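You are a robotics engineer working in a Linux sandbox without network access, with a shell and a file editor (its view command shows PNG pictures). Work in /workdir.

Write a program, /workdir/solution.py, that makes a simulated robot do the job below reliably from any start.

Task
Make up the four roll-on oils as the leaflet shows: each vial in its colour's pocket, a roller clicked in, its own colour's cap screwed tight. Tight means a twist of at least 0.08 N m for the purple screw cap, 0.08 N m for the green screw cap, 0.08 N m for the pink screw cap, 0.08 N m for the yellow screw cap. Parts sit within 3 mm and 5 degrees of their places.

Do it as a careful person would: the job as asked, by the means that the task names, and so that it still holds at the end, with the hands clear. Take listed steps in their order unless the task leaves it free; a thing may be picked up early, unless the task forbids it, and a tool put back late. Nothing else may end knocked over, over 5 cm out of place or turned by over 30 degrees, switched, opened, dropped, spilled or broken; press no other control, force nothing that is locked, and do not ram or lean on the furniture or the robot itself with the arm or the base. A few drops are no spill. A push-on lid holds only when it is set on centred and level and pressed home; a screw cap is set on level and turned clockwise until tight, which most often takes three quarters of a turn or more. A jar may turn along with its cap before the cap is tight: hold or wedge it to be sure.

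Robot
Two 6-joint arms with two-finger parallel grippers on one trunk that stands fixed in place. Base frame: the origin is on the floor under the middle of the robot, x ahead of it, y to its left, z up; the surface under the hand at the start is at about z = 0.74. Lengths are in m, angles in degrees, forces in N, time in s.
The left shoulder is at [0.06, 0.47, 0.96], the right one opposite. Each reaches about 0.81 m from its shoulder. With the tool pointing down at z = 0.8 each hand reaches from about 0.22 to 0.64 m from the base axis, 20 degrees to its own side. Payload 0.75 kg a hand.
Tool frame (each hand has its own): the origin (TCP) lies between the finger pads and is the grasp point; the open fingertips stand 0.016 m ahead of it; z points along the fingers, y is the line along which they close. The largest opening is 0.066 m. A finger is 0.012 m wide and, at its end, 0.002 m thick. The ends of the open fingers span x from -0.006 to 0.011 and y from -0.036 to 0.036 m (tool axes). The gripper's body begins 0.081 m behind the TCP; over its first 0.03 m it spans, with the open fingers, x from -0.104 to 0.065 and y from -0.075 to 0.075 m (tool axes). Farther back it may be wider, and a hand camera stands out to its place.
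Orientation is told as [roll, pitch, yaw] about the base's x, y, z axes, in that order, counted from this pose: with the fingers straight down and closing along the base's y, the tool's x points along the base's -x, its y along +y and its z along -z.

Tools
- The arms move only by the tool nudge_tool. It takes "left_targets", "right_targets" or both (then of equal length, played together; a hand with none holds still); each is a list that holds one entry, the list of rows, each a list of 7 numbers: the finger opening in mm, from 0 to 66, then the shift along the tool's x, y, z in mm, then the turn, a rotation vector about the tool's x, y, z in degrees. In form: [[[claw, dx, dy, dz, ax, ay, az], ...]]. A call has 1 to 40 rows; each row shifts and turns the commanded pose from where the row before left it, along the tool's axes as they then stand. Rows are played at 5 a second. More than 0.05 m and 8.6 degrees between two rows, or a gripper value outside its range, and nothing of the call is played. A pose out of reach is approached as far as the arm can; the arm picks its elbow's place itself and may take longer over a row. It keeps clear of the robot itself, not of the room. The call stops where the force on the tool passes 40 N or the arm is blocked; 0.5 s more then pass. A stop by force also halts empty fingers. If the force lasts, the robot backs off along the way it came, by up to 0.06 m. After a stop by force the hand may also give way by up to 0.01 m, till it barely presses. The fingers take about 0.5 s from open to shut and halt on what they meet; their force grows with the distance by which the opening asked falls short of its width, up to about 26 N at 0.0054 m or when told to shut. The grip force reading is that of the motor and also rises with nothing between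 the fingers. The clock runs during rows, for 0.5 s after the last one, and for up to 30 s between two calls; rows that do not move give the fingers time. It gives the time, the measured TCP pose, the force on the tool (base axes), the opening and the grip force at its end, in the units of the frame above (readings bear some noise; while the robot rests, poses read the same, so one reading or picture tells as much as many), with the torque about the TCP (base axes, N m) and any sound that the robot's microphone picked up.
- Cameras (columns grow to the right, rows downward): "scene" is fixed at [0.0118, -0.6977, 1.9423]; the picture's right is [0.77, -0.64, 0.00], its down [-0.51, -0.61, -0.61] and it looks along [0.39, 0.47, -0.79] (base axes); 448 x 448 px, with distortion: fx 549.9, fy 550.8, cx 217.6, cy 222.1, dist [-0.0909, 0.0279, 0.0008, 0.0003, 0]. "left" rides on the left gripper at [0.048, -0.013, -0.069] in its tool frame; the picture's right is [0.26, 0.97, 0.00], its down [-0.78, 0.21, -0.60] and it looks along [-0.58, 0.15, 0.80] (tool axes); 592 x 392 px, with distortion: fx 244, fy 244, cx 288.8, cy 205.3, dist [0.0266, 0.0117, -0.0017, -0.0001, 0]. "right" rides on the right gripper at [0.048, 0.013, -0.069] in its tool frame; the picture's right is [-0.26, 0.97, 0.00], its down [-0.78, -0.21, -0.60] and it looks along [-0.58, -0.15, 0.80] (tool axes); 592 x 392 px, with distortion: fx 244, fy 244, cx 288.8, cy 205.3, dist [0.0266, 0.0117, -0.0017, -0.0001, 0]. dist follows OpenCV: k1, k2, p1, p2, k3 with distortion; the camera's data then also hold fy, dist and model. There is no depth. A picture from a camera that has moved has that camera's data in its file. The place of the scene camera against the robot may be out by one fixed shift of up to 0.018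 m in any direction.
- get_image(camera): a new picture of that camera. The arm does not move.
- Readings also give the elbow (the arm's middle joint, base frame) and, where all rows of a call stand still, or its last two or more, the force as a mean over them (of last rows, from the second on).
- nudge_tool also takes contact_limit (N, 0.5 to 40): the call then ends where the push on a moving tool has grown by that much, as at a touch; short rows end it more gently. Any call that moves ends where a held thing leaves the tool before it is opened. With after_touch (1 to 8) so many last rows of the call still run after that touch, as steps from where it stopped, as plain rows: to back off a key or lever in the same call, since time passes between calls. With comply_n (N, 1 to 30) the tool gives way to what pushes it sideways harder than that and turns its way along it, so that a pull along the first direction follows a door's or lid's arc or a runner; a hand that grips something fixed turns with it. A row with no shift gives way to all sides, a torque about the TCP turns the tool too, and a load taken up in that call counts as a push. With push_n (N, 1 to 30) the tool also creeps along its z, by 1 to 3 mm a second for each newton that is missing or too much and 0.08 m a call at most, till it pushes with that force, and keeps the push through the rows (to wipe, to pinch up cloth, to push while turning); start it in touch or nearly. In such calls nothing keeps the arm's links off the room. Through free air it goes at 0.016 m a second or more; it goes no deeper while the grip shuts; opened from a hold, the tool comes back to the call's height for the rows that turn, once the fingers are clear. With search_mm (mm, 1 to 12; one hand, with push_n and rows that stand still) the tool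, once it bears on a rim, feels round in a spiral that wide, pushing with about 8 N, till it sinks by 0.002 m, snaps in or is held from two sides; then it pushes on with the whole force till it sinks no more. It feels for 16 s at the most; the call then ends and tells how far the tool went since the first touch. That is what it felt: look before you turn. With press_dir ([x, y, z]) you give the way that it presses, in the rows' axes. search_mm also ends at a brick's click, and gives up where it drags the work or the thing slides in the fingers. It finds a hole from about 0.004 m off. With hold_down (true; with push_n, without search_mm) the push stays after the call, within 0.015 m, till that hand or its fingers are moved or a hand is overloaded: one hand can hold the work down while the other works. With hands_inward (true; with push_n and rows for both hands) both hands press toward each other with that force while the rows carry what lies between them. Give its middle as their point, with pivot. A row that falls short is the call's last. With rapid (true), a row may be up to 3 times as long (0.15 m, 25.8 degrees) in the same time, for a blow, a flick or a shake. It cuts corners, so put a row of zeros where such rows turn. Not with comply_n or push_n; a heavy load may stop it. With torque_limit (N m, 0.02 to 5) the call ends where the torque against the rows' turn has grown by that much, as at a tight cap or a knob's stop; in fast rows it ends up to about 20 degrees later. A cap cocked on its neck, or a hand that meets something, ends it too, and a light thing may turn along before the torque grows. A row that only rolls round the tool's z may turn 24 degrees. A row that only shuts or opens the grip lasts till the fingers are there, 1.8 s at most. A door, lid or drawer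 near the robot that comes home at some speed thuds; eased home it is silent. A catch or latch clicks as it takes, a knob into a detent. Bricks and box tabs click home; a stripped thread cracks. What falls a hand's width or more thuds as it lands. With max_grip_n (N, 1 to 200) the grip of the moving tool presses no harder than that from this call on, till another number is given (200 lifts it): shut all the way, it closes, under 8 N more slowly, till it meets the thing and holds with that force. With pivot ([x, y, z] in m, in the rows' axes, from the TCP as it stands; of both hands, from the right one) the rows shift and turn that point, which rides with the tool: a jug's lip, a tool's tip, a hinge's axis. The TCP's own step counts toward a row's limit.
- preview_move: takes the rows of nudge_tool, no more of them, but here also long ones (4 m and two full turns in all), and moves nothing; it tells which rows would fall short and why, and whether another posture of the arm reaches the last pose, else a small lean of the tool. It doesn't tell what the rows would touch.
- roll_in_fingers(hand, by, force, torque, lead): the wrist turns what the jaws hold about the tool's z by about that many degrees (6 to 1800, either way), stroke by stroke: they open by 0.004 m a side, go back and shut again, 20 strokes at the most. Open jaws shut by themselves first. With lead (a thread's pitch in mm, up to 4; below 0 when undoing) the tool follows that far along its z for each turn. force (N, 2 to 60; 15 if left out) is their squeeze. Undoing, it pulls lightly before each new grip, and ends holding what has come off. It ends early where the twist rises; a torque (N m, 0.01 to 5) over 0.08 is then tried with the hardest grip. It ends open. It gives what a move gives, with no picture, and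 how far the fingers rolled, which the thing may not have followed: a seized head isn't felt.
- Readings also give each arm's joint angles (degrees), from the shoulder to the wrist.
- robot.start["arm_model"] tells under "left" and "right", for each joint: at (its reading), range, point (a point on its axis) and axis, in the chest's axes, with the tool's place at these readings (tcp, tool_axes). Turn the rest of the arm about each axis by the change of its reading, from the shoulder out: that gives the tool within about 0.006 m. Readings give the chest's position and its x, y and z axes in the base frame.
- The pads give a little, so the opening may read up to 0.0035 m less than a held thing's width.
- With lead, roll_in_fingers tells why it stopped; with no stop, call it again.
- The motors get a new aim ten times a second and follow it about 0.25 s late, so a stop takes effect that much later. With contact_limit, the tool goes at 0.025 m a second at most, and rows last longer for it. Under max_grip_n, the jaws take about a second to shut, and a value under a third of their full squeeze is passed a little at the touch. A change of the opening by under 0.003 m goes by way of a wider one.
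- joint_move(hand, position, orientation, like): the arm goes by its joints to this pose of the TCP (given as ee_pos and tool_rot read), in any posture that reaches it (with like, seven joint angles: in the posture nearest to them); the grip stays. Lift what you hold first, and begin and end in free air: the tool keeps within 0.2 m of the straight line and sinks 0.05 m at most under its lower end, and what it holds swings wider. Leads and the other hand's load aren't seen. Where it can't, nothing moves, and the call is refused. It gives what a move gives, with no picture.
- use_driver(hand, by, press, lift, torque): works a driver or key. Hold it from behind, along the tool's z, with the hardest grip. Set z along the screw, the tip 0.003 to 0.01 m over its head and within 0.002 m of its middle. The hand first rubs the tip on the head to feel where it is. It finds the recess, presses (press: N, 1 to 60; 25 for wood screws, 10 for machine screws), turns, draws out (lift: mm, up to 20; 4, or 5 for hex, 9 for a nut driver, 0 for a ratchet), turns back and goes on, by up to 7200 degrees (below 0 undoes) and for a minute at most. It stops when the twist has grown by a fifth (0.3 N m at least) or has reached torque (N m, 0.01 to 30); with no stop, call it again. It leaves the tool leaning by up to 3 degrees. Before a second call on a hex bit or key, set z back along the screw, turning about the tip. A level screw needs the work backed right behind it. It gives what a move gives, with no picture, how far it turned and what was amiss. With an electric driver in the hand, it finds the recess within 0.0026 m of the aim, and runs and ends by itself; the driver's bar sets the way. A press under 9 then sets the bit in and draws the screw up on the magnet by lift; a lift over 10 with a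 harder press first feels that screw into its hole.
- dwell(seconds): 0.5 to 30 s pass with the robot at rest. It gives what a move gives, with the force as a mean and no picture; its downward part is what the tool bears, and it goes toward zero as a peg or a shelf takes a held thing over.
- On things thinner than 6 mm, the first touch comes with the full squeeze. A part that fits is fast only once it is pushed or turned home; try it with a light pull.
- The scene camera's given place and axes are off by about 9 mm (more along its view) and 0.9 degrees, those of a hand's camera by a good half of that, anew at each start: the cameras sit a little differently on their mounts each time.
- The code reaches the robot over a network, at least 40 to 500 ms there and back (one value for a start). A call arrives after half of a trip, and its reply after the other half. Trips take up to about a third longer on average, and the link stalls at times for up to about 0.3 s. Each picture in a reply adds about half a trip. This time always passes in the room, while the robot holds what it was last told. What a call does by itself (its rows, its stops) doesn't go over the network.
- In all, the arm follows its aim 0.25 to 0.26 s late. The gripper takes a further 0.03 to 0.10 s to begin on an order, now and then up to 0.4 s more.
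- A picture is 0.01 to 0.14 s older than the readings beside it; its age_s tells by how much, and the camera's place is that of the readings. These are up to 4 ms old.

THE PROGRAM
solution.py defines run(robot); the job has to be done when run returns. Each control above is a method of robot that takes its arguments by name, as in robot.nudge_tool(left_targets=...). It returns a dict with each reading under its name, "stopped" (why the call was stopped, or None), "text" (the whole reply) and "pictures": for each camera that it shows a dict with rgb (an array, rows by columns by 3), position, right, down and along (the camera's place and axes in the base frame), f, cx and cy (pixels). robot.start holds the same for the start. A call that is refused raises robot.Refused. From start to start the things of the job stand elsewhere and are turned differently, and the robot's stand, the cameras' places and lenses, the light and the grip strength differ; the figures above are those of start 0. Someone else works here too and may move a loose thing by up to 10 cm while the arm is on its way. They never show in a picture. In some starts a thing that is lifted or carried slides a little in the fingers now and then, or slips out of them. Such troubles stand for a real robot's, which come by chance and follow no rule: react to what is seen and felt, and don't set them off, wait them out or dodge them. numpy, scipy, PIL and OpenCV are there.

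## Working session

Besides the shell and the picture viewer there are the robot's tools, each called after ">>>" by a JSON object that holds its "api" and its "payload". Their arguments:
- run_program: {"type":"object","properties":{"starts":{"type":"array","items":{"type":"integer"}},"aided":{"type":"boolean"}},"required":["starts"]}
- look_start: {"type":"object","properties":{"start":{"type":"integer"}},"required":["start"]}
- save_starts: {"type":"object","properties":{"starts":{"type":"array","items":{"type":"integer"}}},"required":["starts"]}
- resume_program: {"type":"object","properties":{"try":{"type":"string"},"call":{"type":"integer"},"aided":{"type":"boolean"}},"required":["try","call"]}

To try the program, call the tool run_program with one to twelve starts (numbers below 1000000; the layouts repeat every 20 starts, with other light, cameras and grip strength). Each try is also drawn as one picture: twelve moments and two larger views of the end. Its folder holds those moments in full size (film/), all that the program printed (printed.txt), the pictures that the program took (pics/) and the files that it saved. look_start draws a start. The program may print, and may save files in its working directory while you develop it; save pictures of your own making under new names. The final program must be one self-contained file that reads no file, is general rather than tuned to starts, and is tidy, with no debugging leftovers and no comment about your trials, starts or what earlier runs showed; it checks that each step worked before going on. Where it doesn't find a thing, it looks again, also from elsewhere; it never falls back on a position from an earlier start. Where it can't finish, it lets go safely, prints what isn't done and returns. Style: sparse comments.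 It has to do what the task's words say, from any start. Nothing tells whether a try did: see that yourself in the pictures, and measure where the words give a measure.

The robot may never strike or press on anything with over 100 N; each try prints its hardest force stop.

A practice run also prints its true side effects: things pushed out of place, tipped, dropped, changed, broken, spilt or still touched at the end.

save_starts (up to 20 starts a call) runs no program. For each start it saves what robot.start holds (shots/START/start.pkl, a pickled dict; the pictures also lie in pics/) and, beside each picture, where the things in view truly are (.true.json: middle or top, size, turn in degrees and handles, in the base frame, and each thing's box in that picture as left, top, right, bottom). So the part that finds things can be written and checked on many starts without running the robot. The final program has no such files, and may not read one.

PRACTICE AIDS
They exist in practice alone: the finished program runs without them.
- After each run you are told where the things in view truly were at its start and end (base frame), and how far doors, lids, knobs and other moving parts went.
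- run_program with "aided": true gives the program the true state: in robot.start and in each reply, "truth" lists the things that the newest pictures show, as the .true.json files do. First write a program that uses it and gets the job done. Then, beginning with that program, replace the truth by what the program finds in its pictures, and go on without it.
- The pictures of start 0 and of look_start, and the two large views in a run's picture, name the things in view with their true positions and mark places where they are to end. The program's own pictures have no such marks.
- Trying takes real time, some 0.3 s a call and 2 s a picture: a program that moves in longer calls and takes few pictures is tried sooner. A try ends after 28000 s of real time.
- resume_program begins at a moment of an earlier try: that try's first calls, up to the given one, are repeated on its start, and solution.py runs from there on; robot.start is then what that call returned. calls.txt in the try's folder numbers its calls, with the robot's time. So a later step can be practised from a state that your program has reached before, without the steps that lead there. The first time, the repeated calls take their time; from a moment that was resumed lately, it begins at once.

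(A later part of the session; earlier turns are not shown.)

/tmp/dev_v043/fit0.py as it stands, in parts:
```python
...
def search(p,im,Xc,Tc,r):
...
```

>>> {"api": "run_program", "payload": {"starts": [3008,3009,3010,3011,3012,3013,3014,3015,3016,3017,3018,3019]}}

```text
start 3008: the program ran to its end; ended at 1213 s after 691 calls; force stops 0; side effects: none; picture: runs/054_start3008/film.png
truly, at the start (base frame, m): slate filling block middle [0.572, -0.056, 0.754], turned -82.0 degrees; lavender oil vial middle [0.615, 0.205, 0.784], turned -90.0 degrees; mint oil vial middle [0.535, 0.295, 0.784], turned -90.0 degrees; rose oil vial middle [0.615, 0.295, 0.784], turned -90.0 degrees; lemon oil vial middle [0.535, 0.205, 0.784], turned -90.0 degrees; roller ball middle [0.592, -0.317, 0.764], turned -83.0 degrees; purple screw cap middle [0.524, -0.426, 0.763], turned -83.0 degrees; roller ball middle [0.598, -0.367, 0.764], turned -83.0 degrees; green screw cap middle [0.512, -0.323, 0.763], turned -83.0 degrees; roller ball middle [0.604, -0.416, 0.764], turned -83.0 degrees; pink screw cap middle [0.53, -0.478, 0.763], turned -83.0 degrees; roller ball middle [0.609, -0.466, 0.764], turned -83.0 degrees; yellow screw cap middle [0.518, -0.375, 0.763], turned -83.0 degrees; oil bottle board middle [0.565, 0.25, 0.744], turned -90.0 degrees
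truly, at the end (base frame, m): slate filling block middle [0.566, -0.052, 0.754], turned -88.0 degrees; lavender oil vial middle [0.572, 0.029, 0.788], turned -88.0 degrees; mint oil vial middle [0.573, -0.025, 0.788], turned -88.0 degrees; rose oil vial middle [0.575, -0.078, 0.788], turned -88.0 degrees; lemon oil vial middle [0.576, -0.132, 0.788], turned -88.0 degrees; roller ball middle [0.576, -0.132, 0.827], turned 28.0 degrees; purple screw cap middle [0.572, 0.029, 0.828], turned 35.0 degrees; roller ball middle [0.573, -0.025, 0.827], turned 26.0 degrees; green screw cap middle [0.573, -0.025, 0.828], turned 19.0 degrees; roller ball middle [0.572, 0.029, 0.827], turned 30.0 degrees; pink screw cap middle [0.575, -0.078, 0.828], turned 43.0 degrees; roller ball middle [0.575, -0.078, 0.827], turned 40.0 degrees; yellow screw cap middle [0.576, -0.132, 0.828], turned 44.0 degrees; roller board middle [0.552, -0.397, 0.751], turned -83.0 degrees; oil bottle board middle [0.565, 0.25, 0.744], turned -90.0 degrees

start 3009: the program ran to its end; ended at 1491 s after 728 calls; force stops 0; side effects: none; picture: runs/054_start3009/film.png
truly, at the start (base frame, m): slate filling block middle [0.553, -0.09, 0.754], turned -80.0 degrees; lavender oil vial middle [0.615, 0.205, 0.784], turned -90.0 degrees; mint oil vial middle [0.535, 0.295, 0.784], turned -90.0 degrees; rose oil vial middle [0.615, 0.295, 0.784], turned -90.0 degrees; lemon oil vial middle [0.535, 0.205, 0.784], turned -90.0 degrees; roller ball middle [0.605, -0.328, 0.764], turned -94.0 degrees; purple screw cap middle [0.518, -0.423, 0.763], turned -94.0 degrees; roller ball middle [0.601, -0.378, 0.764], turned -94.0 degrees; green screw cap middle [0.525, -0.319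, 0.763], turned -94.0 degrees; roller ball middle [0.598, -0.427, 0.764], turned -94.0 degrees; pink screw cap middle [0.514, -0.475, 0.763], turned -94.0 degrees; roller ball middle [0.594, -0.477, 0.764], turned -94.0 degrees; yellow screw cap middle [0.522, -0.371, 0.763], turned -94.0 degrees; roller board middle [0.55, -0.399, 0.751], turned -94.0 degrees; oil bottle board middle [0.565, 0.25, 0.744], turned -90.0 degrees
truly, at the end (base frame, m): slate filling block middle [0.541, -0.09, 0.754], turned -79.0 degrees; lavender oil vial middle [0.533, -0.009, 0.788], turned -79.0 degrees; mint oil vial middle [0.544, -0.062, 0.788], turned -79.0 degrees; rose oil vial middle [0.554, -0.115, 0.788], turned -79.0 degrees; lemon oil vial middle [0.564, -0.168, 0.788], turned -79.0 degrees; roller ball middle [0.564, -0.168, 0.827], turned 32.0 degrees; purple screw cap middle [0.533, -0.009, 0.828], turned 34.0 degrees; roller ball middle [0.554, -0.115, 0.827], turned 32.0 degrees; green screw cap middle [0.544, -0.062, 0.828], turned 20.0 degrees; roller ball middle [0.544, -0.062, 0.827], turned 32.0 degrees; pink screw cap middle [0.554, -0.115, 0.828], turned 42.0 degrees; roller ball middle [0.533, -0.009, 0.827], turned 35.0 degrees; yellow screw cap middle [0.564, -0.168, 0.828], turned 43.0 degrees; roller board middle [0.551, -0.399, 0.751], turned -94.0 degrees; oil bottle board middle [0.565, 0.25, 0.744], turned -90.0 degrees
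the cap is no longer where it was

start 3010: the program ran to its end; ended at 1257 s after 693 calls; force stops 0; side effects: none; picture: runs/054_start3010/film.png
truly, at the start (base frame, m): slate filling block middle [0.543, -0.093, 0.754], turned -100.0 degrees; lavender oil vial middle [0.603, 0.2, 0.784], turned -93.0 degrees; rose oil vial middle [0.608, 0.29, 0.784], turned -93.0 degrees; lemon oil vial middle [0.523, 0.204, 0.784], turned -93.0 degrees; roller ball middle [0.601, -0.305, 0.764], turned -94.0 degrees; purple screw cap middle [0.514, -0.401, 0.763], turned -94.0 degrees; roller ball middle [0.597, -0.355, 0.764], turned -94.0 degrees; green screw cap middle [0.521, -0.297, 0.763], turned -94.0 degrees; roller ball middle [0.594, -0.405, 0.764], turned -94.0 degrees; pink screw cap middle [0.511, -0.453, 0.763], turned -94.0 degrees; roller ball middle [0.591, -0.455, 0.764], turned -94.0 degrees; yellow screw cap middle [0.518, -0.349, 0.763], turned -94.0 degrees; roller board middle [0.546, -0.377, 0.751], turned -94.0 degrees; oil bottle board middle [0.555, 0.248, 0.744], turned -93.0 degrees
truly, at the end (base frame, m): slate filling block middle [0.536, -0.096, 0.754], turned -103.0 degrees; lavender oil vial middle [0.561, -0.019, 0.788], turned -103.0 degrees; mint oil vial middle [0.549, -0.072, 0.788], turned -103.0 degrees; rose oil vial middle [0.537, -0.123, 0.788], turned -103.0 degrees; lemon oil vial middle [0.525, -0.176, 0.788], turned -103.0 degrees; roller ball middle [0.525, -0.176, 0.827], turned 14.0 degrees; purple screw cap middle [0.561, -0.019, 0.828], turned 9.0 degrees; roller ball middle [0.537, -0.123, 0.827], turned 14.0 degrees; green screw cap middle [0.549, -0.072, 0.828], turned 4.0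 degrees; roller ball middle [0.549, -0.072, 0.827], turned 16.0 degrees; pink screw cap middle [0.537, -0.123, 0.828], turned 31.0 degrees; roller ball middle [0.561, -0.019, 0.827], turned 17.0 degrees; yellow screw cap middle [0.525, -0.176, 0.828], turned 17.0 degrees; roller board middle [0.548, -0.377, 0.751], turned -94.0 degrees; oil bottle board middle [0.555, 0.248, 0.744], turned -93.0 degrees
the cap is no longer where it was

start 3011: the program ran to its end; ended at 1305 s after 748 calls; force stops 0; side effects: none; picture: runs/054_start3011/film.png
truly, at the start (base frame, m): slate filling block middle [0.596, -0.03, 0.754], turned -78.0 degrees; lavender oil vial middle [0.613, 0.199, 0.784], turned -93.0 degrees; mint oil vial middle [0.538, 0.294, 0.784], turned -93.0 degrees; rose oil vial middle [0.618, 0.289, 0.784], turned -93.0 degrees; lemon oil vial middle [0.533, 0.204, 0.784], turned -93.0 degrees; roller ball middle [0.592, -0.308, 0.764], turned -82.0 degrees; purple screw cap middle [0.527, -0.419, 0.763], turned -82.0 degrees; roller ball middle [0.599, -0.357, 0.764], turned -82.0 degrees; green screw cap middle [0.512, -0.316, 0.763], turned -82.0 degrees; roller ball middle [0.606, -0.407, 0.764], turned -82.0 degrees; pink screw cap middle [0.534, -0.47, 0.763], turned -82.0 degrees; roller ball middle [0.613, -0.456, 0.764], turned -82.0 degrees; yellow screw cap middle [0.519, -0.367, 0.763], turned -82.0 degrees; oil bottle board middle [0.565, 0.247, 0.744], turned -93.0 degrees; roller board middle [0.553, -0.389, 0.751], turned -82.0 degrees
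truly, at the end (base frame, m): slate filling block middle [0.611, -0.036, 0.754], turned -86.0 degrees; lavender oil vial middle [0.613, 0.044, 0.788], turned -86.0 degrees; mint oil vial middle [0.617, -0.009, 0.788], turned -86.0 degrees; rose oil vial middle [0.621, -0.062, 0.788], turned -86.0 degrees; lemon oil vial middle [0.625, -0.116, 0.788], turned -86.0 degrees; roller ball middle [0.625, -0.116, 0.827], turned 28.0 degrees; purple screw cap middle [0.613, 0.044, 0.828], turned 33.0 degrees; roller ball middle [0.617, -0.009, 0.827], turned 27.0 degrees; green screw cap middle [0.617, -0.009, 0.828], turned 24.0 degrees; roller ball middle [0.613, 0.044, 0.827], turned 31.0 degrees; pink screw cap middle [0.621, -0.062, 0.828], turned 43.0 degrees; roller ball middle [0.621, -0.062, 0.827], turned 43.0 degrees; yellow screw cap middle [0.625, -0.116, 0.828], turned 33.0 degrees; roller board middle [0.554, -0.389, 0.751], turned -82.0 degrees; oil bottle board middle [0.565, 0.247, 0.744], turned -93.0 degrees

start 3012: the program ran to its end; ended at 1474 s after 725 calls; force stops 0; side effects: none; picture: runs/054_start3012/film.png
truly, at the start (base frame, m): slate filling block middle [0.559, -0.044, 0.754], turned -107.0 degrees; lavender oil vial middle [0.625, 0.207, 0.784], turned -82.0 degrees; mint oil vial middle [0.533, 0.285, 0.784], turned -82.0 degrees; rose oil vial middle [0.612, 0.296, 0.784], turned -82.0 degrees; lemon oil vial middle [0.545, 0.196, 0.784], turned -82.0 degrees; roller ball middle [0.624, -0.315, 0.764], turned -91.0 degrees; purple screw cap middle [0.542, -0.415, 0.763], turned -91.0 degrees; roller ball middle [0.623, -0.365, 0.764], turned -91.0 degrees; green screw cap middle [0.544, -0.311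, 0.763], turned -91.0 degrees; roller ball middle [0.622, -0.415, 0.764], turned -91.0 degrees; pink screw cap middle [0.542, -0.467, 0.763], turned -91.0 degrees; roller ball middle [0.622, -0.465, 0.764], turned -91.0 degrees; yellow screw cap middle [0.543, -0.363, 0.763], turned -91.0 degrees; oil bottle board middle [0.569, 0.245, 0.744], turned -82.0 degrees; roller board middle [0.573, -0.39, 0.751], turned -91.0 degrees
truly, at the end (base frame, m): slate filling block middle [0.546, -0.037, 0.754], turned -107.0 degrees; lavender oil vial middle [0.577, 0.037, 0.788], turned -107.0 degrees; mint oil vial middle [0.561, -0.014, 0.788], turned -107.0 degrees; rose oil vial middle [0.546, -0.065, 0.788], turned -107.0 degrees; lemon oil vial middle [0.53, -0.117, 0.788], turned -107.0 degrees; roller ball middle [0.53, -0.117, 0.827], turned 5.0 degrees; purple screw cap middle [0.577, 0.037, 0.828], turned 3.0 degrees; roller ball middle [0.546, -0.065, 0.827], turned 5.0 degrees; green screw cap middle [0.561, -0.014, 0.828], turned -6.0 degrees; roller ball middle [0.561, -0.014, 0.827], turned 7.0 degrees; pink screw cap middle [0.546, -0.065, 0.828], turned 15.0 degrees; roller ball middle [0.577, 0.037, 0.827], turned 5.0 degrees; yellow screw cap middle [0.53, -0.117, 0.828], turned 6.0 degrees; roller board middle [0.573, -0.39, 0.751], turned -90.0 degrees; oil bottle board middle [0.569, 0.245, 0.744], turned -82.0 degrees

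start 3013: the program ran to its end; ended at 1643 s after 767 calls; force stops 0; side effects: none; picture: runs/054_start3013/film.png
truly, at the start (base frame, m): slate filling block middle [0.562, -0.074, 0.754], turned -84.0 degrees; lavender oil vial middle [0.607, 0.193, 0.784], turned -99.0 degrees; mint oil vial middle [0.542, 0.294, 0.784], turned -99.0 degrees; rose oil vial middle [0.621, 0.282, 0.784], turned -99.0 degrees; lemon oil vial middle [0.528, 0.205, 0.784], turned -99.0 degrees; roller ball middle [0.606, -0.323, 0.764], turned -97.0 degrees; purple screw cap middle [0.514, -0.413, 0.763], turned -97.0 degrees; roller ball middle [0.599, -0.372, 0.764], turned -97.0 degrees; green screw cap middle [0.527, -0.31, 0.763], turned -97.0 degrees; roller ball middle [0.593, -0.422, 0.764], turned -97.0 degrees; pink screw cap middle [0.507, -0.464, 0.763], turned -97.0 degrees; roller ball middle [0.587, -0.471, 0.764], turned -97.0 degrees; yellow screw cap middle [0.52, -0.361, 0.763], turned -97.0 degrees; oil bottle board middle [0.564, 0.245, 0.744], turned -99.0 degrees; roller board middle [0.547, -0.391, 0.751], turned -97.0 degrees
truly, at the end (base frame, m): slate filling block middle [0.557, -0.066, 0.754], turned -84.0 degrees; lavender oil vial middle [0.556, 0.015, 0.788], turned -84.0 degrees; mint oil vial middle [0.562, -0.039, 0.788], turned -84.0 degrees; rose oil vial middle [0.568, -0.092, 0.788], turned -84.0 degrees; lemon oil vial middle [0.573, -0.145, 0.788], turned -84.0 degrees; roller ball middle [0.573, -0.145, 0.827], turned 19.0 degrees; purple screw cap middle [0.556, 0.015, 0.828], turned 19.0 degrees; roller ball middle [0.568, -0.092, 0.827], turned 19.0 degrees; green screw cap middle [0.562, -0.039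, 0.828], turned 12.0 degrees; roller ball middle [0.562, -0.039, 0.827], turned 20.0 degrees; pink screw cap middle [0.568, -0.092, 0.828], turned 35.0 degrees; roller ball middle [0.556, 0.015, 0.827], turned 23.0 degrees; yellow screw cap middle [0.573, -0.145, 0.828], turned 26.0 degrees; roller board middle [0.548, -0.39, 0.751], turned -97.0 degrees; oil bottle board middle [0.564, 0.245, 0.744], turned -99.0 degrees
the vial has slid in the fingers
the right arm was stopped: stopped in row 13 (right hand): the held thing left the tool; the commanded pose is now the measured one

start 3014: the program ran to its end; ended at 1236 s after 700 calls; force stops 0; side effects: none; picture: runs/054_start3014/film.png
truly, at the start (base frame, m): slate filling block middle [0.598, -0.068, 0.754], turned -113.0 degrees; lavender oil vial middle [0.62, 0.207, 0.784], turned -91.0 degrees; mint oil vial middle [0.541, 0.298, 0.784], turned -91.0 degrees; rose oil vial middle [0.621, 0.297, 0.784], turned -91.0 degrees; lemon oil vial middle [0.54, 0.208, 0.784], turned -91.0 degrees; roller ball middle [0.616, -0.32, 0.764], turned -87.0 degrees; purple screw cap middle [0.542, -0.425, 0.763], turned -87.0 degrees; roller ball middle [0.619, -0.37, 0.764], turned -87.0 degrees; green screw cap middle [0.536, -0.322, 0.763], turned -87.0 degrees; roller ball middle [0.622, -0.42, 0.764], turned -87.0 degrees; pink screw cap middle [0.545, -0.477, 0.763], turned -87.0 degrees; roller ball middle [0.625, -0.47, 0.764], turned -87.0 degrees; yellow screw cap middle [0.539, -0.374, 0.763], turned -87.0 degrees; oil bottle board middle [0.57, 0.252, 0.744], turned -91.0 degrees; roller board middle [0.57, -0.398, 0.751], turned -87.0 degrees
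truly, at the end (base frame, m): slate filling block middle [0.587, -0.08, 0.754], turned -116.0 degrees; lavender oil vial middle [0.629, -0.01, 0.788], turned -116.0 degrees; mint oil vial middle [0.605, -0.059, 0.788], turned -116.0 degrees; rose oil vial middle [0.582, -0.107, 0.788], turned -116.0 degrees; lemon oil vial middle [0.558, -0.156, 0.788], turned -116.0 degrees; roller ball middle [0.558, -0.156, 0.827], turned -23.0 degrees; purple screw cap middle [0.629, -0.01, 0.828], turned -17.0 degrees; roller ball middle [0.582, -0.107, 0.827], turned -21.0 degrees; green screw cap middle [0.605, -0.059, 0.828], turned -23.0 degrees; pink screw cap middle [0.582, -0.107, 0.828], turned 0.0 degrees; yellow screw cap middle [0.558, -0.156, 0.828], turned -20.0 degrees; roller board middle [0.571, -0.398, 0.751], turned -87.0 degrees; oil bottle board middle [0.57, 0.252, 0.744], turned -91.0 degrees

start 3015: the program ran to its end; ended at 1243 s after 697 calls; force stops 0; side effects: none; picture: runs/054_start3015/film.png
truly, at the start (base frame, m): slate filling block middle [0.557, -0.039, 0.754], turned -93.0 degrees; lavender oil vial middle [0.616, 0.209, 0.784], turned -90.0 degrees; mint oil vial middle [0.536, 0.298, 0.784], turned -90.0 degrees; rose oil vial middle [0.616, 0.299, 0.784], turned -90.0 degrees; lemon oil vial middle [0.536, 0.208, 0.784], turned -90.0 degrees; roller ball middle [0.615, -0.311, 0.764], turned -94.0 degrees; purple screw cap middle [0.527, -0.405, 0.763], turned -94.0 degrees; roller ball middle [0.611, -0.36, 0.764], turned -94.0 degrees; green screw cap middle [0.535, -0.302, 0.763], turned -94.0 degrees; roller ball middle [0.607, -0.41, 0.764], turned -94.0 degrees; pink screw cap middle [0.524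, -0.457, 0.763], turned -94.0 degrees; roller ball middle [0.604, -0.46, 0.764], turned -94.0 degrees; yellow screw cap middle [0.531, -0.353, 0.763], turned -94.0 degrees; roller board middle [0.559, -0.382, 0.751], turned -94.0 degrees
truly, at the end (base frame, m): slate filling block middle [0.546, -0.035, 0.754], turned -90.0 degrees; lavender oil vial middle [0.553, 0.046, 0.788], turned -90.0 degrees; mint oil vial middle [0.553, -0.008, 0.788], turned -90.0 degrees; rose oil vial middle [0.553, -0.061, 0.788], turned -90.0 degrees; lemon oil vial middle [0.554, -0.115, 0.788], turned -90.0 degrees; roller ball middle [0.554, -0.115, 0.827], turned 11.0 degrees; purple screw cap middle [0.553, 0.046, 0.828], turned 10.0 degrees; roller ball middle [0.553, -0.061, 0.827], turned 12.0 degrees; green screw cap middle [0.553, -0.008, 0.828], turned 2.0 degrees; roller ball middle [0.553, -0.008, 0.827], turned 14.0 degrees; pink screw cap middle [0.553, -0.061, 0.828], turned 21.0 degrees; roller ball middle [0.553, 0.046, 0.827], turned 18.0 degrees; yellow screw cap middle [0.554, -0.115, 0.828], turned 17.0 degrees; roller board middle [0.561, -0.381, 0.751], turned -94.0 degrees; oil bottle board middle [0.566, 0.253, 0.744], turned -90.0 degrees

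start 3016: the program ran to its end; ended at 1487 s after 691 calls; force stops 0; side effects: none; picture: runs/054_start3016/film.png
truly, at the start (base frame, m): slate filling block middle [0.59, -0.123, 0.754], turned -87.0 degrees; lavender oil vial middle [0.618, 0.192, 0.784], turned -94.0 degrees; mint oil vial middle [0.545, 0.287, 0.784], turned -94.0 degrees; rose oil vial middle [0.625, 0.282, 0.784], turned -94.0 degrees; lemon oil vial middle [0.539, 0.198, 0.784], turned -94.0 degrees; roller ball middle [0.617, -0.311, 0.764], turned -90.0 degrees; purple screw cap middle [0.538, -0.412, 0.763], turned -90.0 degrees; roller ball middle [0.617, -0.361, 0.764], turned -90.0 degrees; green screw cap middle [0.537, -0.308, 0.763], turned -90.0 degrees; roller ball middle [0.618, -0.411, 0.764], turned -90.0 degrees; pink screw cap middle [0.538, -0.464, 0.763], turned -90.0 degrees; roller ball middle [0.618, -0.461, 0.764], turned -90.0 degrees; yellow screw cap middle [0.537, -0.36, 0.763], turned -90.0 degrees; roller board middle [0.568, -0.386, 0.751], turned -90.0 degrees
truly, at the end (base frame, m): slate filling block middle [0.587, -0.111, 0.754], turned -88.0 degrees; lavender oil vial middle [0.592, -0.03, 0.788], turned -88.0 degrees; mint oil vial middle [0.594, -0.084, 0.788], turned -88.0 degrees; rose oil vial middle [0.596, -0.137, 0.788], turned -88.0 degrees; lemon oil vial middle [0.597, -0.191, 0.788], turned -88.0 degrees; roller ball middle [0.597, -0.191, 0.827], turned 18.0 degrees; purple screw cap middle [0.592, -0.03, 0.828], turned 18.0 degrees; roller ball middle [0.596, -0.137, 0.827], turned 17.0 degrees; green screw cap middle [0.594, -0.084, 0.828], turned 13.0 degrees; roller ball middle [0.594, -0.084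, 0.827], turned 19.0 degrees; roller ball middle [0.592, -0.03, 0.827], turned 21.0 degrees; yellow screw cap middle [0.597, -0.191, 0.828], turned 18.0 degrees; roller board middle [0.57, -0.387, 0.751], turned -90.0 degrees; oil bottle board middle [0.572, 0.24, 0.744], turned -94.0 degrees

start 3017: the program ran to its end; ended at 1425 s after 716 calls; force stops 0; side effects: none; picture: runs/054_start3017/film.png
truly, at the start (base frame, m): slate filling block middle [0.547, -0.06, 0.754], turned -87.0 degrees; lavender oil vial middle [0.613, 0.201, 0.784], turned -87.0 degrees; mint oil vial middle [0.529, 0.288, 0.784], turned -87.0 degrees; rose oil vial middle [0.609, 0.291, 0.784], turned -87.0 degrees; lemon oil vial middle [0.533, 0.198, 0.784], turned -87.0 degrees; roller ball middle [0.627, -0.314, 0.764], turned -90.0 degrees; purple screw cap middle [0.548, -0.416, 0.763], turned -90.0 degrees; roller ball middle [0.627, -0.364, 0.764], turned -90.0 degrees; green screw cap middle [0.547, -0.312, 0.763], turned -90.0 degrees; roller ball middle [0.628, -0.414, 0.764], turned -90.0 degrees; pink screw cap middle [0.548, -0.468, 0.763], turned -90.0 degrees; roller ball middle [0.628, -0.464, 0.764], turned -90.0 degrees; yellow screw cap middle [0.547, -0.364, 0.763], turned -90.0 degrees; oil bottle board middle [0.561, 0.244, 0.744], turned -87.0 degrees; roller board middle [0.578, -0.389, 0.751], turned -90.0 degrees
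truly, at the end (base frame, m): slate filling block middle [0.535, -0.064, 0.754], turned -84.0 degrees; lavender oil vial middle [0.534, 0.017, 0.788], turned -84.0 degrees; mint oil vial middle [0.54, -0.037, 0.788], turned -84.0 degrees; rose oil vial middle [0.546, -0.09, 0.788], turned -84.0 degrees; lemon oil vial middle [0.551, -0.143, 0.788], turned -84.0 degrees; roller ball middle [0.551, -0.143, 0.827], turned 31.0 degrees; purple screw cap middle [0.534, 0.017, 0.828], turned 28.0 degrees; roller ball middle [0.546, -0.09, 0.827], turned 29.0 degrees; green screw cap middle [0.54, -0.037, 0.828], turned 20.0 degrees; roller ball middle [0.54, -0.037, 0.827], turned 31.0 degrees; pink screw cap middle [0.546, -0.09, 0.828], turned 45.0 degrees; roller ball middle [0.534, 0.017, 0.827], turned 36.0 degrees; yellow screw cap middle [0.551, -0.143, 0.828], turned 32.0 degrees; oil bottle board middle [0.561, 0.244, 0.744], turned -87.0 degrees; roller board middle [0.581, -0.389, 0.751], turned -90.0 degrees
the right arm was stopped: stopped in row 2 (right hand): the held thing left the tool; the commanded pose is now the measured one

start 3018: the program ran to its end; ended at 1282 s after 727 calls; force stops 0; side effects: none; picture: runs/054_start3018/film.png
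truly, at the start (base frame, m): slate filling block middle [0.575, -0.081, 0.754], turned -90.0 degrees; lavender oil vial middle [0.614, 0.196, 0.784], turned -87.0 degrees; mint oil vial middle [0.53, 0.282, 0.784], turned -87.0 degrees; rose oil vial middle [0.61, 0.286, 0.784], turned -87.0 degrees; lemon oil vial middle [0.534, 0.193, 0.784], turned -87.0 degrees; roller ball middle [0.6, -0.313, 0.764], turned -87.0 degrees; purple screw cap middle [0.526, -0.419, 0.763], turned -87.0 degrees; roller ball middle [0.603, -0.363, 0.764], turned -87.0 degrees; green screw cap middle [0.52, -0.315, 0.763], turned -87.0 degrees; roller ball middle [0.606, -0.413, 0.764], turned -87.0 degrees; pink screw cap middle [0.529, -0.471, 0.763], turned -87.0 degrees; roller ball middle [0.609, -0.463, 0.764], turned -87.0 degrees; yellow screw cap middle [0.523, -0.367, 0.763], turned -87.0 degrees; roller board middle [0.555, -0.391, 0.751], turned -87.0 degrees; oil bottle board middle [0.562, 0.239, 0.744], turned -87.0 degrees
truly, at the end (base frame, m): slate filling block middle [0.568, -0.08, 0.754], turned -93.0 degrees; lavender oil vial middle [0.579, 0.0, 0.788], turned -93.0 degrees; mint oil vial middle [0.577, -0.054, 0.788], turned -93.0 degrees; rose oil vial middle [0.575, -0.107, 0.788], turned -93.0 degrees; lemon oil vial middle [0.572, -0.161, 0.788], turned -93.0 degrees; roller ball middle [0.572, -0.161, 0.827], turned 21.0 degrees; purple screw cap middle [0.579, 0.0, 0.828], turned 20.0 degrees; roller ball middle [0.575, -0.107, 0.827], turned 21.0 degrees; green screw cap middle [0.577, -0.054, 0.828], turned 10.0 degrees; roller ball middle [0.579, 0.0, 0.827], turned 20.0 degrees; pink screw cap middle [0.575, -0.107, 0.828], turned 32.0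 degrees; roller ball middle [0.577, -0.054, 0.827], turned 29.0 degrees; yellow screw cap middle [0.572, -0.161, 0.828], turned 21.0 degrees; roller board middle [0.556, -0.392, 0.751], turned -87.0 degrees; oil bottle board middle [0.562, 0.239, 0.744], turned -87.0 degrees

start 3019: the program ran to its end; ended at 1433 s after 711 calls; force stops 0; side effects: none; picture: runs/054_start3019/film.png
truly, at the start (base frame, m): slate filling block middle [0.614, -0.112, 0.754], turned -106.0 degrees; lavender oil vial middle [0.6, 0.191, 0.784], turned -98.0 degrees; mint oil vial middle [0.533, 0.291, 0.784], turned -98.0 degrees; rose oil vial middle [0.612, 0.28, 0.784], turned -98.0 degrees; lemon oil vial middle [0.521, 0.202, 0.784], turned -98.0 degrees; roller ball middle [0.606, -0.316, 0.764], turned -95.0 degrees; purple screw cap middle [0.516, -0.409, 0.763], turned -95.0 degrees; roller ball middle [0.601, -0.365, 0.764], turned -95.0 degrees; green screw cap middle [0.526, -0.305, 0.763], turned -95.0 degrees; roller ball middle [0.596, -0.415, 0.764], turned -95.0 degrees; pink screw cap middle [0.512, -0.46, 0.763], turned -95.0 degrees; roller ball middle [0.592, -0.465, 0.764], turned -95.0 degrees; yellow screw cap middle [0.521, -0.357, 0.763], turned -95.0 degrees; oil bottle board middle [0.556, 0.242, 0.744], turned -98.0 degrees; roller board middle [0.549, -0.386, 0.751], turned -95.0 degrees
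truly, at the end (base frame, m): slate filling block middle [0.607, -0.131, 0.754], turned -108.0 degrees; lavender oil vial middle [0.639, -0.057, 0.788], turned -108.0 degrees; mint oil vial middle [0.622, -0.108, 0.788], turned -108.0 degrees; rose oil vial middle [0.606, -0.159, 0.788], turned -108.0 degrees; lemon oil vial middle [0.588, -0.21, 0.788], turned -108.0 degrees; roller ball middle [0.588, -0.21, 0.827], turned -10.0 degrees; purple screw cap middle [0.639, -0.057, 0.828], turned -10.0 degrees; roller ball middle [0.606, -0.159, 0.827], turned -9.0 degrees; green screw cap middle [0.622, -0.108, 0.828], turned -16.0 degrees; roller ball middle [0.622, -0.108, 0.827], turned -5.0 degrees; pink screw cap middle [0.606, -0.159, 0.828], turned 1.0 degrees; roller ball middle [0.639, -0.057, 0.827], turned -4.0 degrees; yellow screw cap middle [0.588, -0.21, 0.828], turned -7.0 degrees; roller board middle [0.551, -0.386, 0.751], turned -95.0 degrees; oil bottle board middle [0.556, 0.242, 0.744], turned -98.0 degrees
```

View /workdir/runs/054_start3014/film.png

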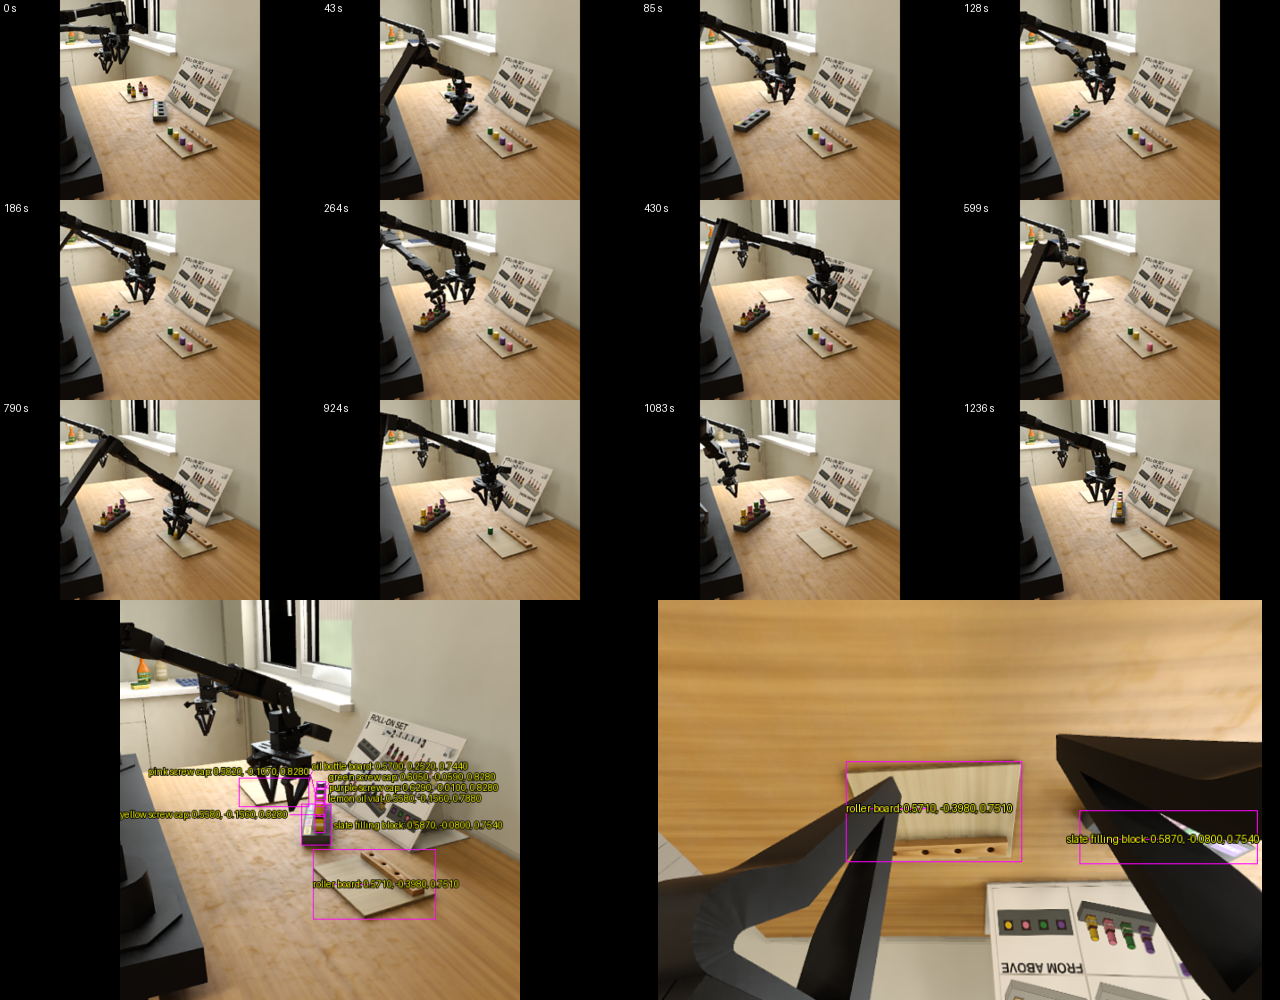

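View /workdir/runs/054_start3016/film.png

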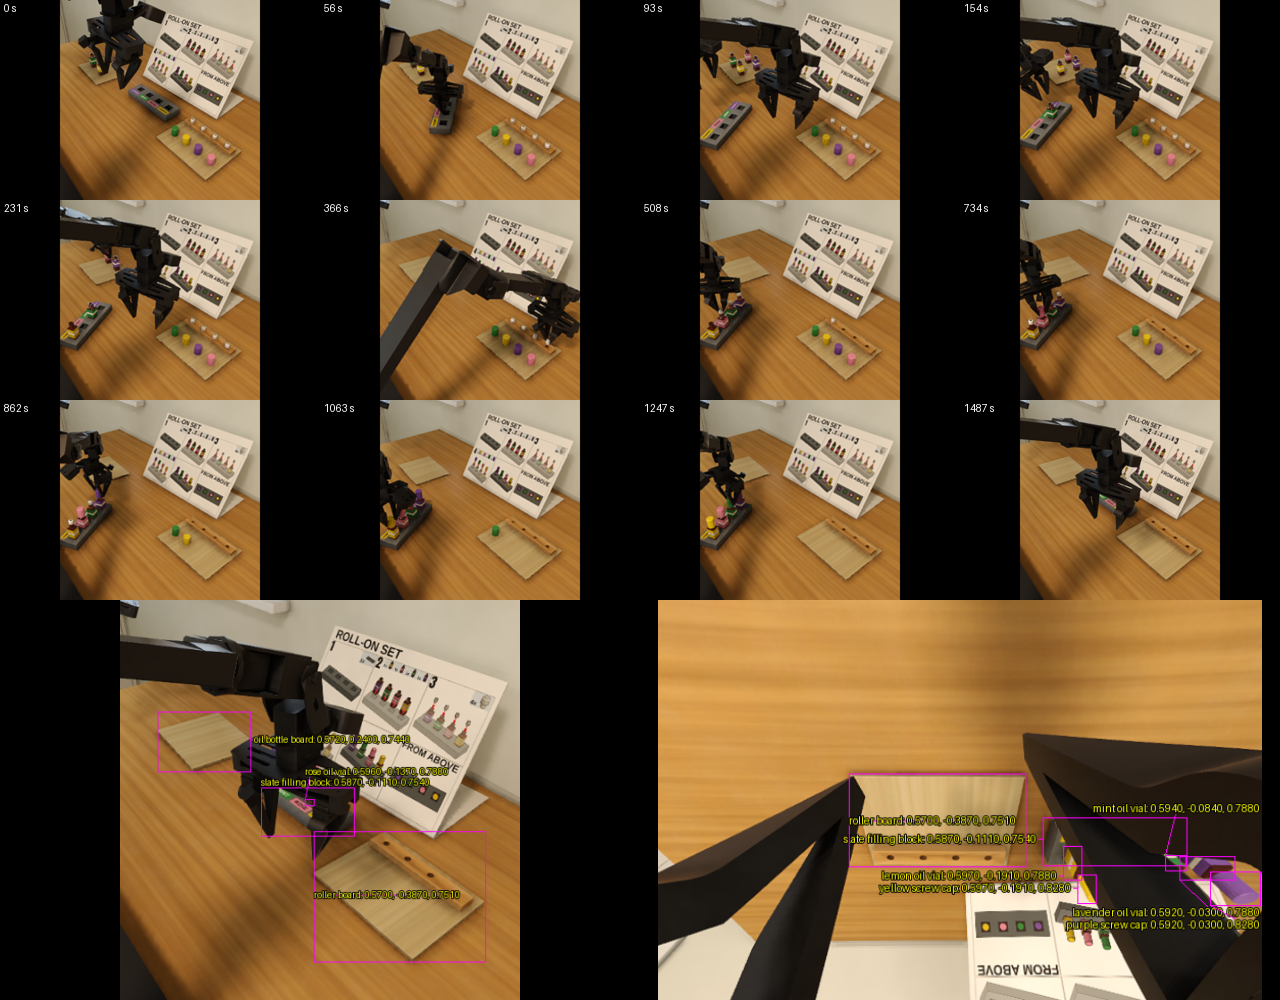

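```bash
cd /workdir/runs && ls 054_start3013 054_start3013/film && ls 054_start3013/pics | wc -l && ls 054_start3013/pics | tail -4 && head -3 054_start3013/calls.txt | cut -c1-250; for s in 054_*; do echo $s $(grep -c -i "snap" $s/calls.txt) $(grep -c -i "thud\|pop\|crack" $s/calls.txt); done; grep -n -i "left the tool" 054_*/calls.txt | cut -c1-300
```

```text
054_start3013:
calls.txt
film
film.png
pics
printed.txt
solution.py

054_start3013/film:
00_0s.png
01_57s.png
02_95s.png
03_167s.png
04_242s.png
05_386s.png
06_551s.png
07_810s.png
08_948s.png
09_1172s.png
10_1371s.png
11_1643s.png
312
817_right.json
817_right.png
827_right.json
827_right.png
1 1.0 s joint_move
2 5.4 s nudge_tool
3 7.3 s nudge_tool
054_start3008 0 0
054_start3009 0 0
054_start3010 0 0
054_start3011 0 0
054_start3012 0 0
054_start3013 0 0
054_start3014 0 0
054_start3015 0 0
054_start3016 0 0
054_start3017 0 0
054_start3018 0 0
054_start3019 0 0
```

```bash
cd /workdir/runs && python3 - <<'E'
import glob,cv2,numpy as np,re,json
def pics(run): return sorted(glob.glob(f'{run}/pics/*_right.png'),key=lambda f:int(re.search(r'(\d+)_right',f)[1]))
def tile(f):
    im=cv2.imread(f); cv2.putText(im,f.split('start')[1].replace('/pics/',' '),(5,20),0,.6,(0,255,255),2); return im
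a,b=pics('054_start3014'),pics('054_start3016')
print(len(a),len(b),[re.search(r'(\d+)_right',f)[1] for f in a])
fs=[a[-1],b[-1],a[-3],b[-3]]
cv2.imwrite('/workdir/dev/chk1.png',np.vstack([np.hstack([tile(f) for f in fs[i:i+2]]) for i in (0,2)]))
E
cat 054_start3013/printed.txt 054_start3017/printed.txt; grep -n joint_move 054_start3013/calls.txt | tr '\n' ';'; echo; grep -n joint_move 054_start3017/calls.txt | tr '\n' ';'; echo;  ls 054_start3017/pics/*right.png | sed 's/.*\///; s/_right.png//' | sort -n | tr '\n' ' '; echo; ls 054_start3013/pics/*right.png | sed 's/.*\///; s/_right.png//' | sort -n | tr '\n' ' '
```

```text
97 96 ['000', '014', '016', '020', '023', '043', '182', '184', '186', '188', '193', '196', '198', '201', '203', '213', '215', '217', '221', '224', '227', '229', '231', '240', '242', '244', '250', '253', '256', '258', '260', '270', '272', '274', '281', '284', '287', '289', '291', '302', '304', '306', '308', '311', '313', '315', '317', '325', '344', '365', '400', '403', '405', '407', '409', '412', '415', '417', '419', '425', '440', '456', '479', '482', '484', '486', '491', '494', '496', '498', '500', '506', '521', '538', '569', '573', '575', '577', '579', '584', '587', '589', '591', '593', '599', '614', '634', '666', '669', '677', '696', '704', '715', '723', '742', '749', '755']
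the vial has slid in the fingers
the right arm was stopped: stopped in row 13 (right hand): the held thing left the tool; the commanded pose is now the measured one
the right arm was stopped: stopped in row 2 (right hand): the held thing left the tool; the commanded pose is now the measured one
1:1 1.0 s joint_move;8:8 13.9 s joint_move;15:15 25.0 s joint_move;33:33 69.7 s joint_move;45:45 97.8 s joint_move;50:50 107.9 s joint_move;52:52 113.0 s joint_move;66:66 143.0 s joint_move;68:68 147.4 s joint_move;72:72 155.1 s joint_move;102:102 218.8 s joint_move;128:128 275.3 s joint_move;155:155 334.9 s joint_move;180:180 387.6 s joint_move;182:182 394.2 s joint_move;211:211 458.6 s joint_move;243:243 530.9 s joint_move;259:259 563.2 s joint_move;260:260 564.3 s joint_move;262:262 567.9 s joint_move;292:292 632.6 s joint_move;321:321 696.0 s joint_move;344:344 753.5 s joint_move;406:406 888.9 s joint_move;427:427 934.8 s joint_move;502:502 1081.3 s joint_move;523:523 1129.0 s joint_move;581:581 1254.4 s joint_move;608:608 1309.5 s joint_move;677:677 1441.9 s joint_move;766:766 1638.7 s joint_move;
1:1 0.9 s joint_move;8:8 11.5 s joint_move;15:15 21.2 s joint_move;32:32 58.9 s joint_move;37:37 67.6 s joint_move;39:39 72.5 s joint_move;70:70 131.9 s joint_move;98:98 184.1 s joint_move;125:125 236.3 s joint_move;153:153 291.7 s joint_move;155:155 297.5 s joint_move;184:184 357.7 s joint_move;213:213 421.4 s joint_move;239:239 476.3 s joint_move;265:265 530.4 s joint_move;286:286 572.6 s joint_move;359:359 705.4 s joint_move;381:381 751.9 s joint_move;454:454 886.7 s joint_move;478:478 937.1 s joint_move;521:521 1028.8 s joint_move;522:522 1029.7 s joint_move;524:524 1033.1 s joint_move;540:540 1075.7 s joint_move;562:562 1121.3 s joint_move;636:636 1252.5 s joint_move;715:715 1421.1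 s joint_move;
000 014 017 021 024 046 190 192 194 196 201 204 206 209 211 222 224 226 233 236 238 240 243 254 256 258 263 266 269 271 273 282 284 286 290 293 295 298 300 309 312 314 316 319 321 323 325 332 351 373 406 409 411 413 415 418 420 422 424 432 449 469 505 508 510 512 514 517 519 521 523 533 550 565 581 583 594 597 600 602 605 608 610 612 614 620 636 661 693 696 703 716 724 739 746 752 758 775 
000 015 017 021 024 048 051 064 220 222 225 227 233 236 239 241 243 252 254 256 262 265 268 270 272 286 288 290 296 299 306 308 310 315 318 320 322 324 338 340 342 348 351 353 355 357 369 371 373 376 379 382 384 386 393 408 427 455 458 460 463 465 468 470 472 474 480 496 520 555 558 560 562 564 567 570 572 574 580 597 613 637 640 642 644 646 648 651 653 655 657 668 682 703 735 739 747 763 771 782 790 808 817 827 
```

View /workdir/dev/chk1.png

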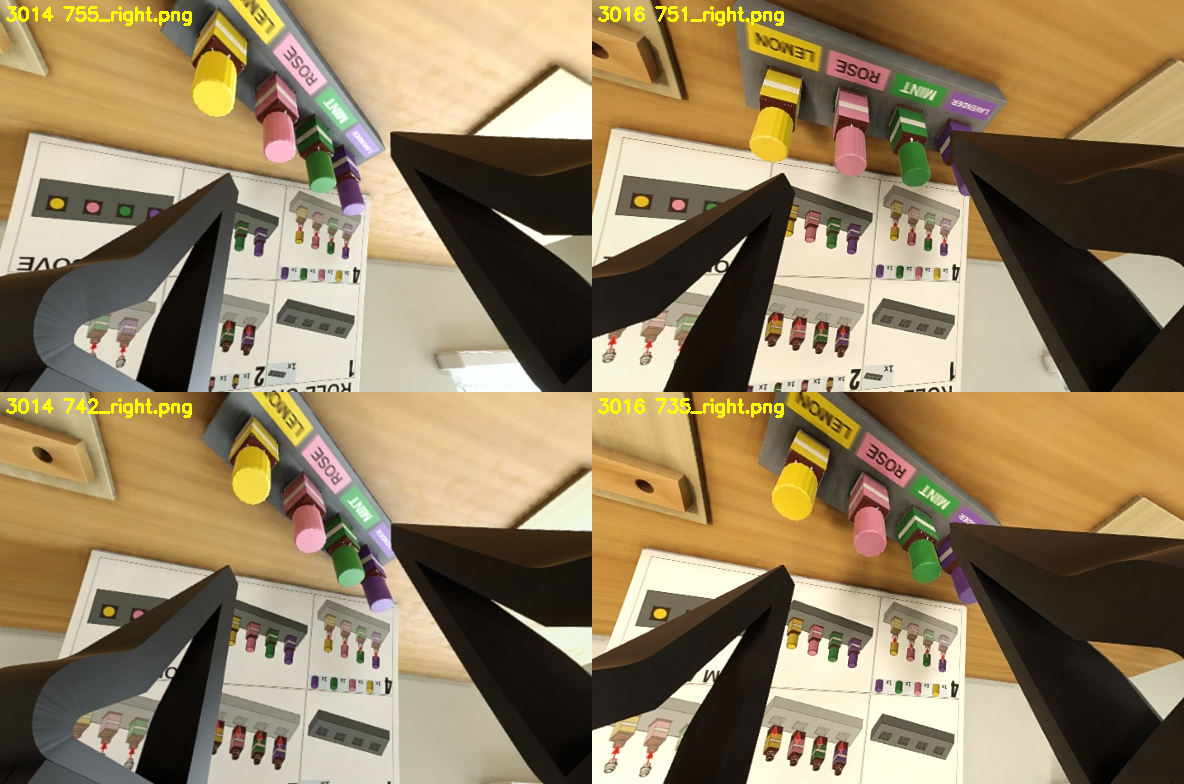

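```bash
cd /workdir/runs && python3 - <<'E'
import glob,cv2,numpy as np,re,json
def tile(s,n):
    f=f'054_start{s}/pics/{n:03d}_right.png'; im=cv2.imread(f); cv2.putText(im,f'{s} {n}',(5,20),0,.6,(0,255,255),2); return im
fs=[(3014,311),(3014,409),(3013,299),(3013,306),(3017,550),(3017,565)]
cv2.imwrite('/workdir/dev/chk2.png',np.vstack([np.hstack([tile(*f) for f in fs[i:i+2]]) for i in (0,2,4)]))
E
sed -n 254,263p 054_start3013/calls.txt; sed -n 516,525p 054_start3017/calls.txt; cmp /workdir/solution.py 054_start3019/solution.py && echo same
```

```text
254 552.6 s get_image
255 555.2 s nudge_tool
256 558.0 s nudge_tool
257 558.4 s get_image
258 562.0 s nudge_tool
259 563.2 s joint_move
260 564.3 s joint_move
261 566.8 s nudge_tool
262 567.9 s joint_move
263 570.0 s nudge_tool
516 1023.2 s nudge_tool
517 1024.3 s nudge_tool
518 1025.4 s nudge_tool
519 1026.5 s nudge_tool
520 1028.0 s nudge_tool
521 1028.8 s joint_move
522 1029.7 s joint_move
523 1032.2 s nudge_tool
524 1033.1 s joint_move
525 1040.0 s nudge_tool
same
```

View /workdir/dev/chk2.png

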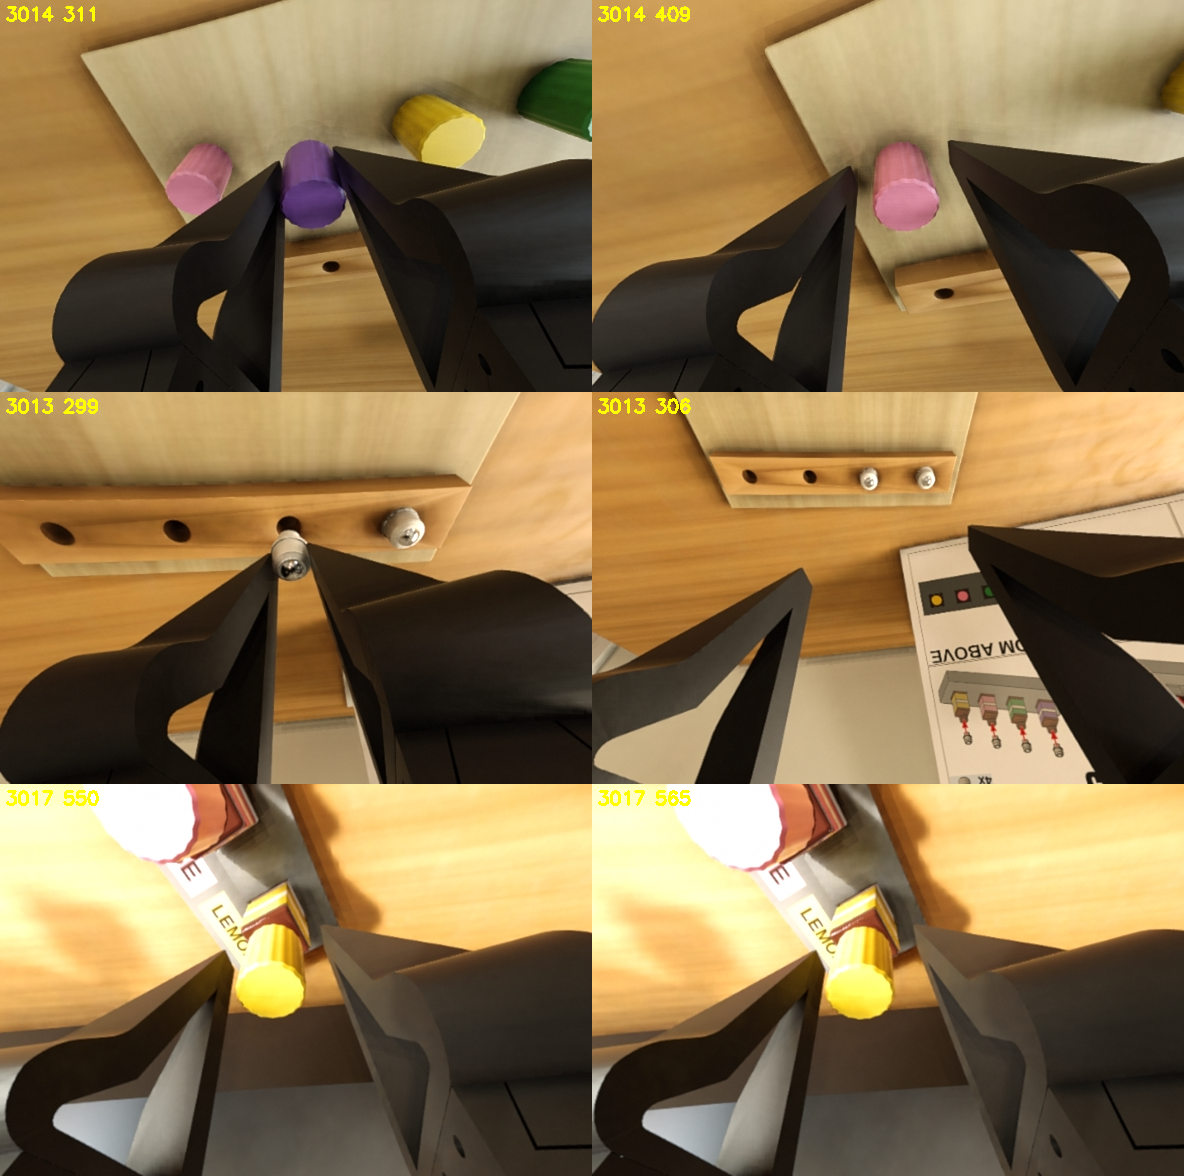

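```bash
cd /workdir/runs && python3 - <<'E'
import cv2,numpy as np
def tile(s,n):
    f=f'054_start{s}/pics/{n:03d}_right.png'; im=cv2.imread(f); cv2.putText(im,f'{s} {n}',(5,20),0,.6,(0,255,255),2); return im
fs=[(3014,313),(3014,587),(3014,287),(3014,415)]
cv2.imwrite('/workdir/dev/chk3.png',np.vstack([np.hstack([tile(*f) for f in fs[i:i+2]]) for i in (0,2)]))
E
cat 054_start30*/printed.txt | sort | uniq -c
```

```text
      2 the cap is no longer where it was
      1 the right arm was stopped: stopped in row 13 (right hand): the held thing left the tool; the commanded pose is now the measured one
      1 the right arm was stopped: stopped in row 2 (right hand): the held thing left the tool; the commanded pose is now the measured one
      1 the vial has slid in the fingers
```

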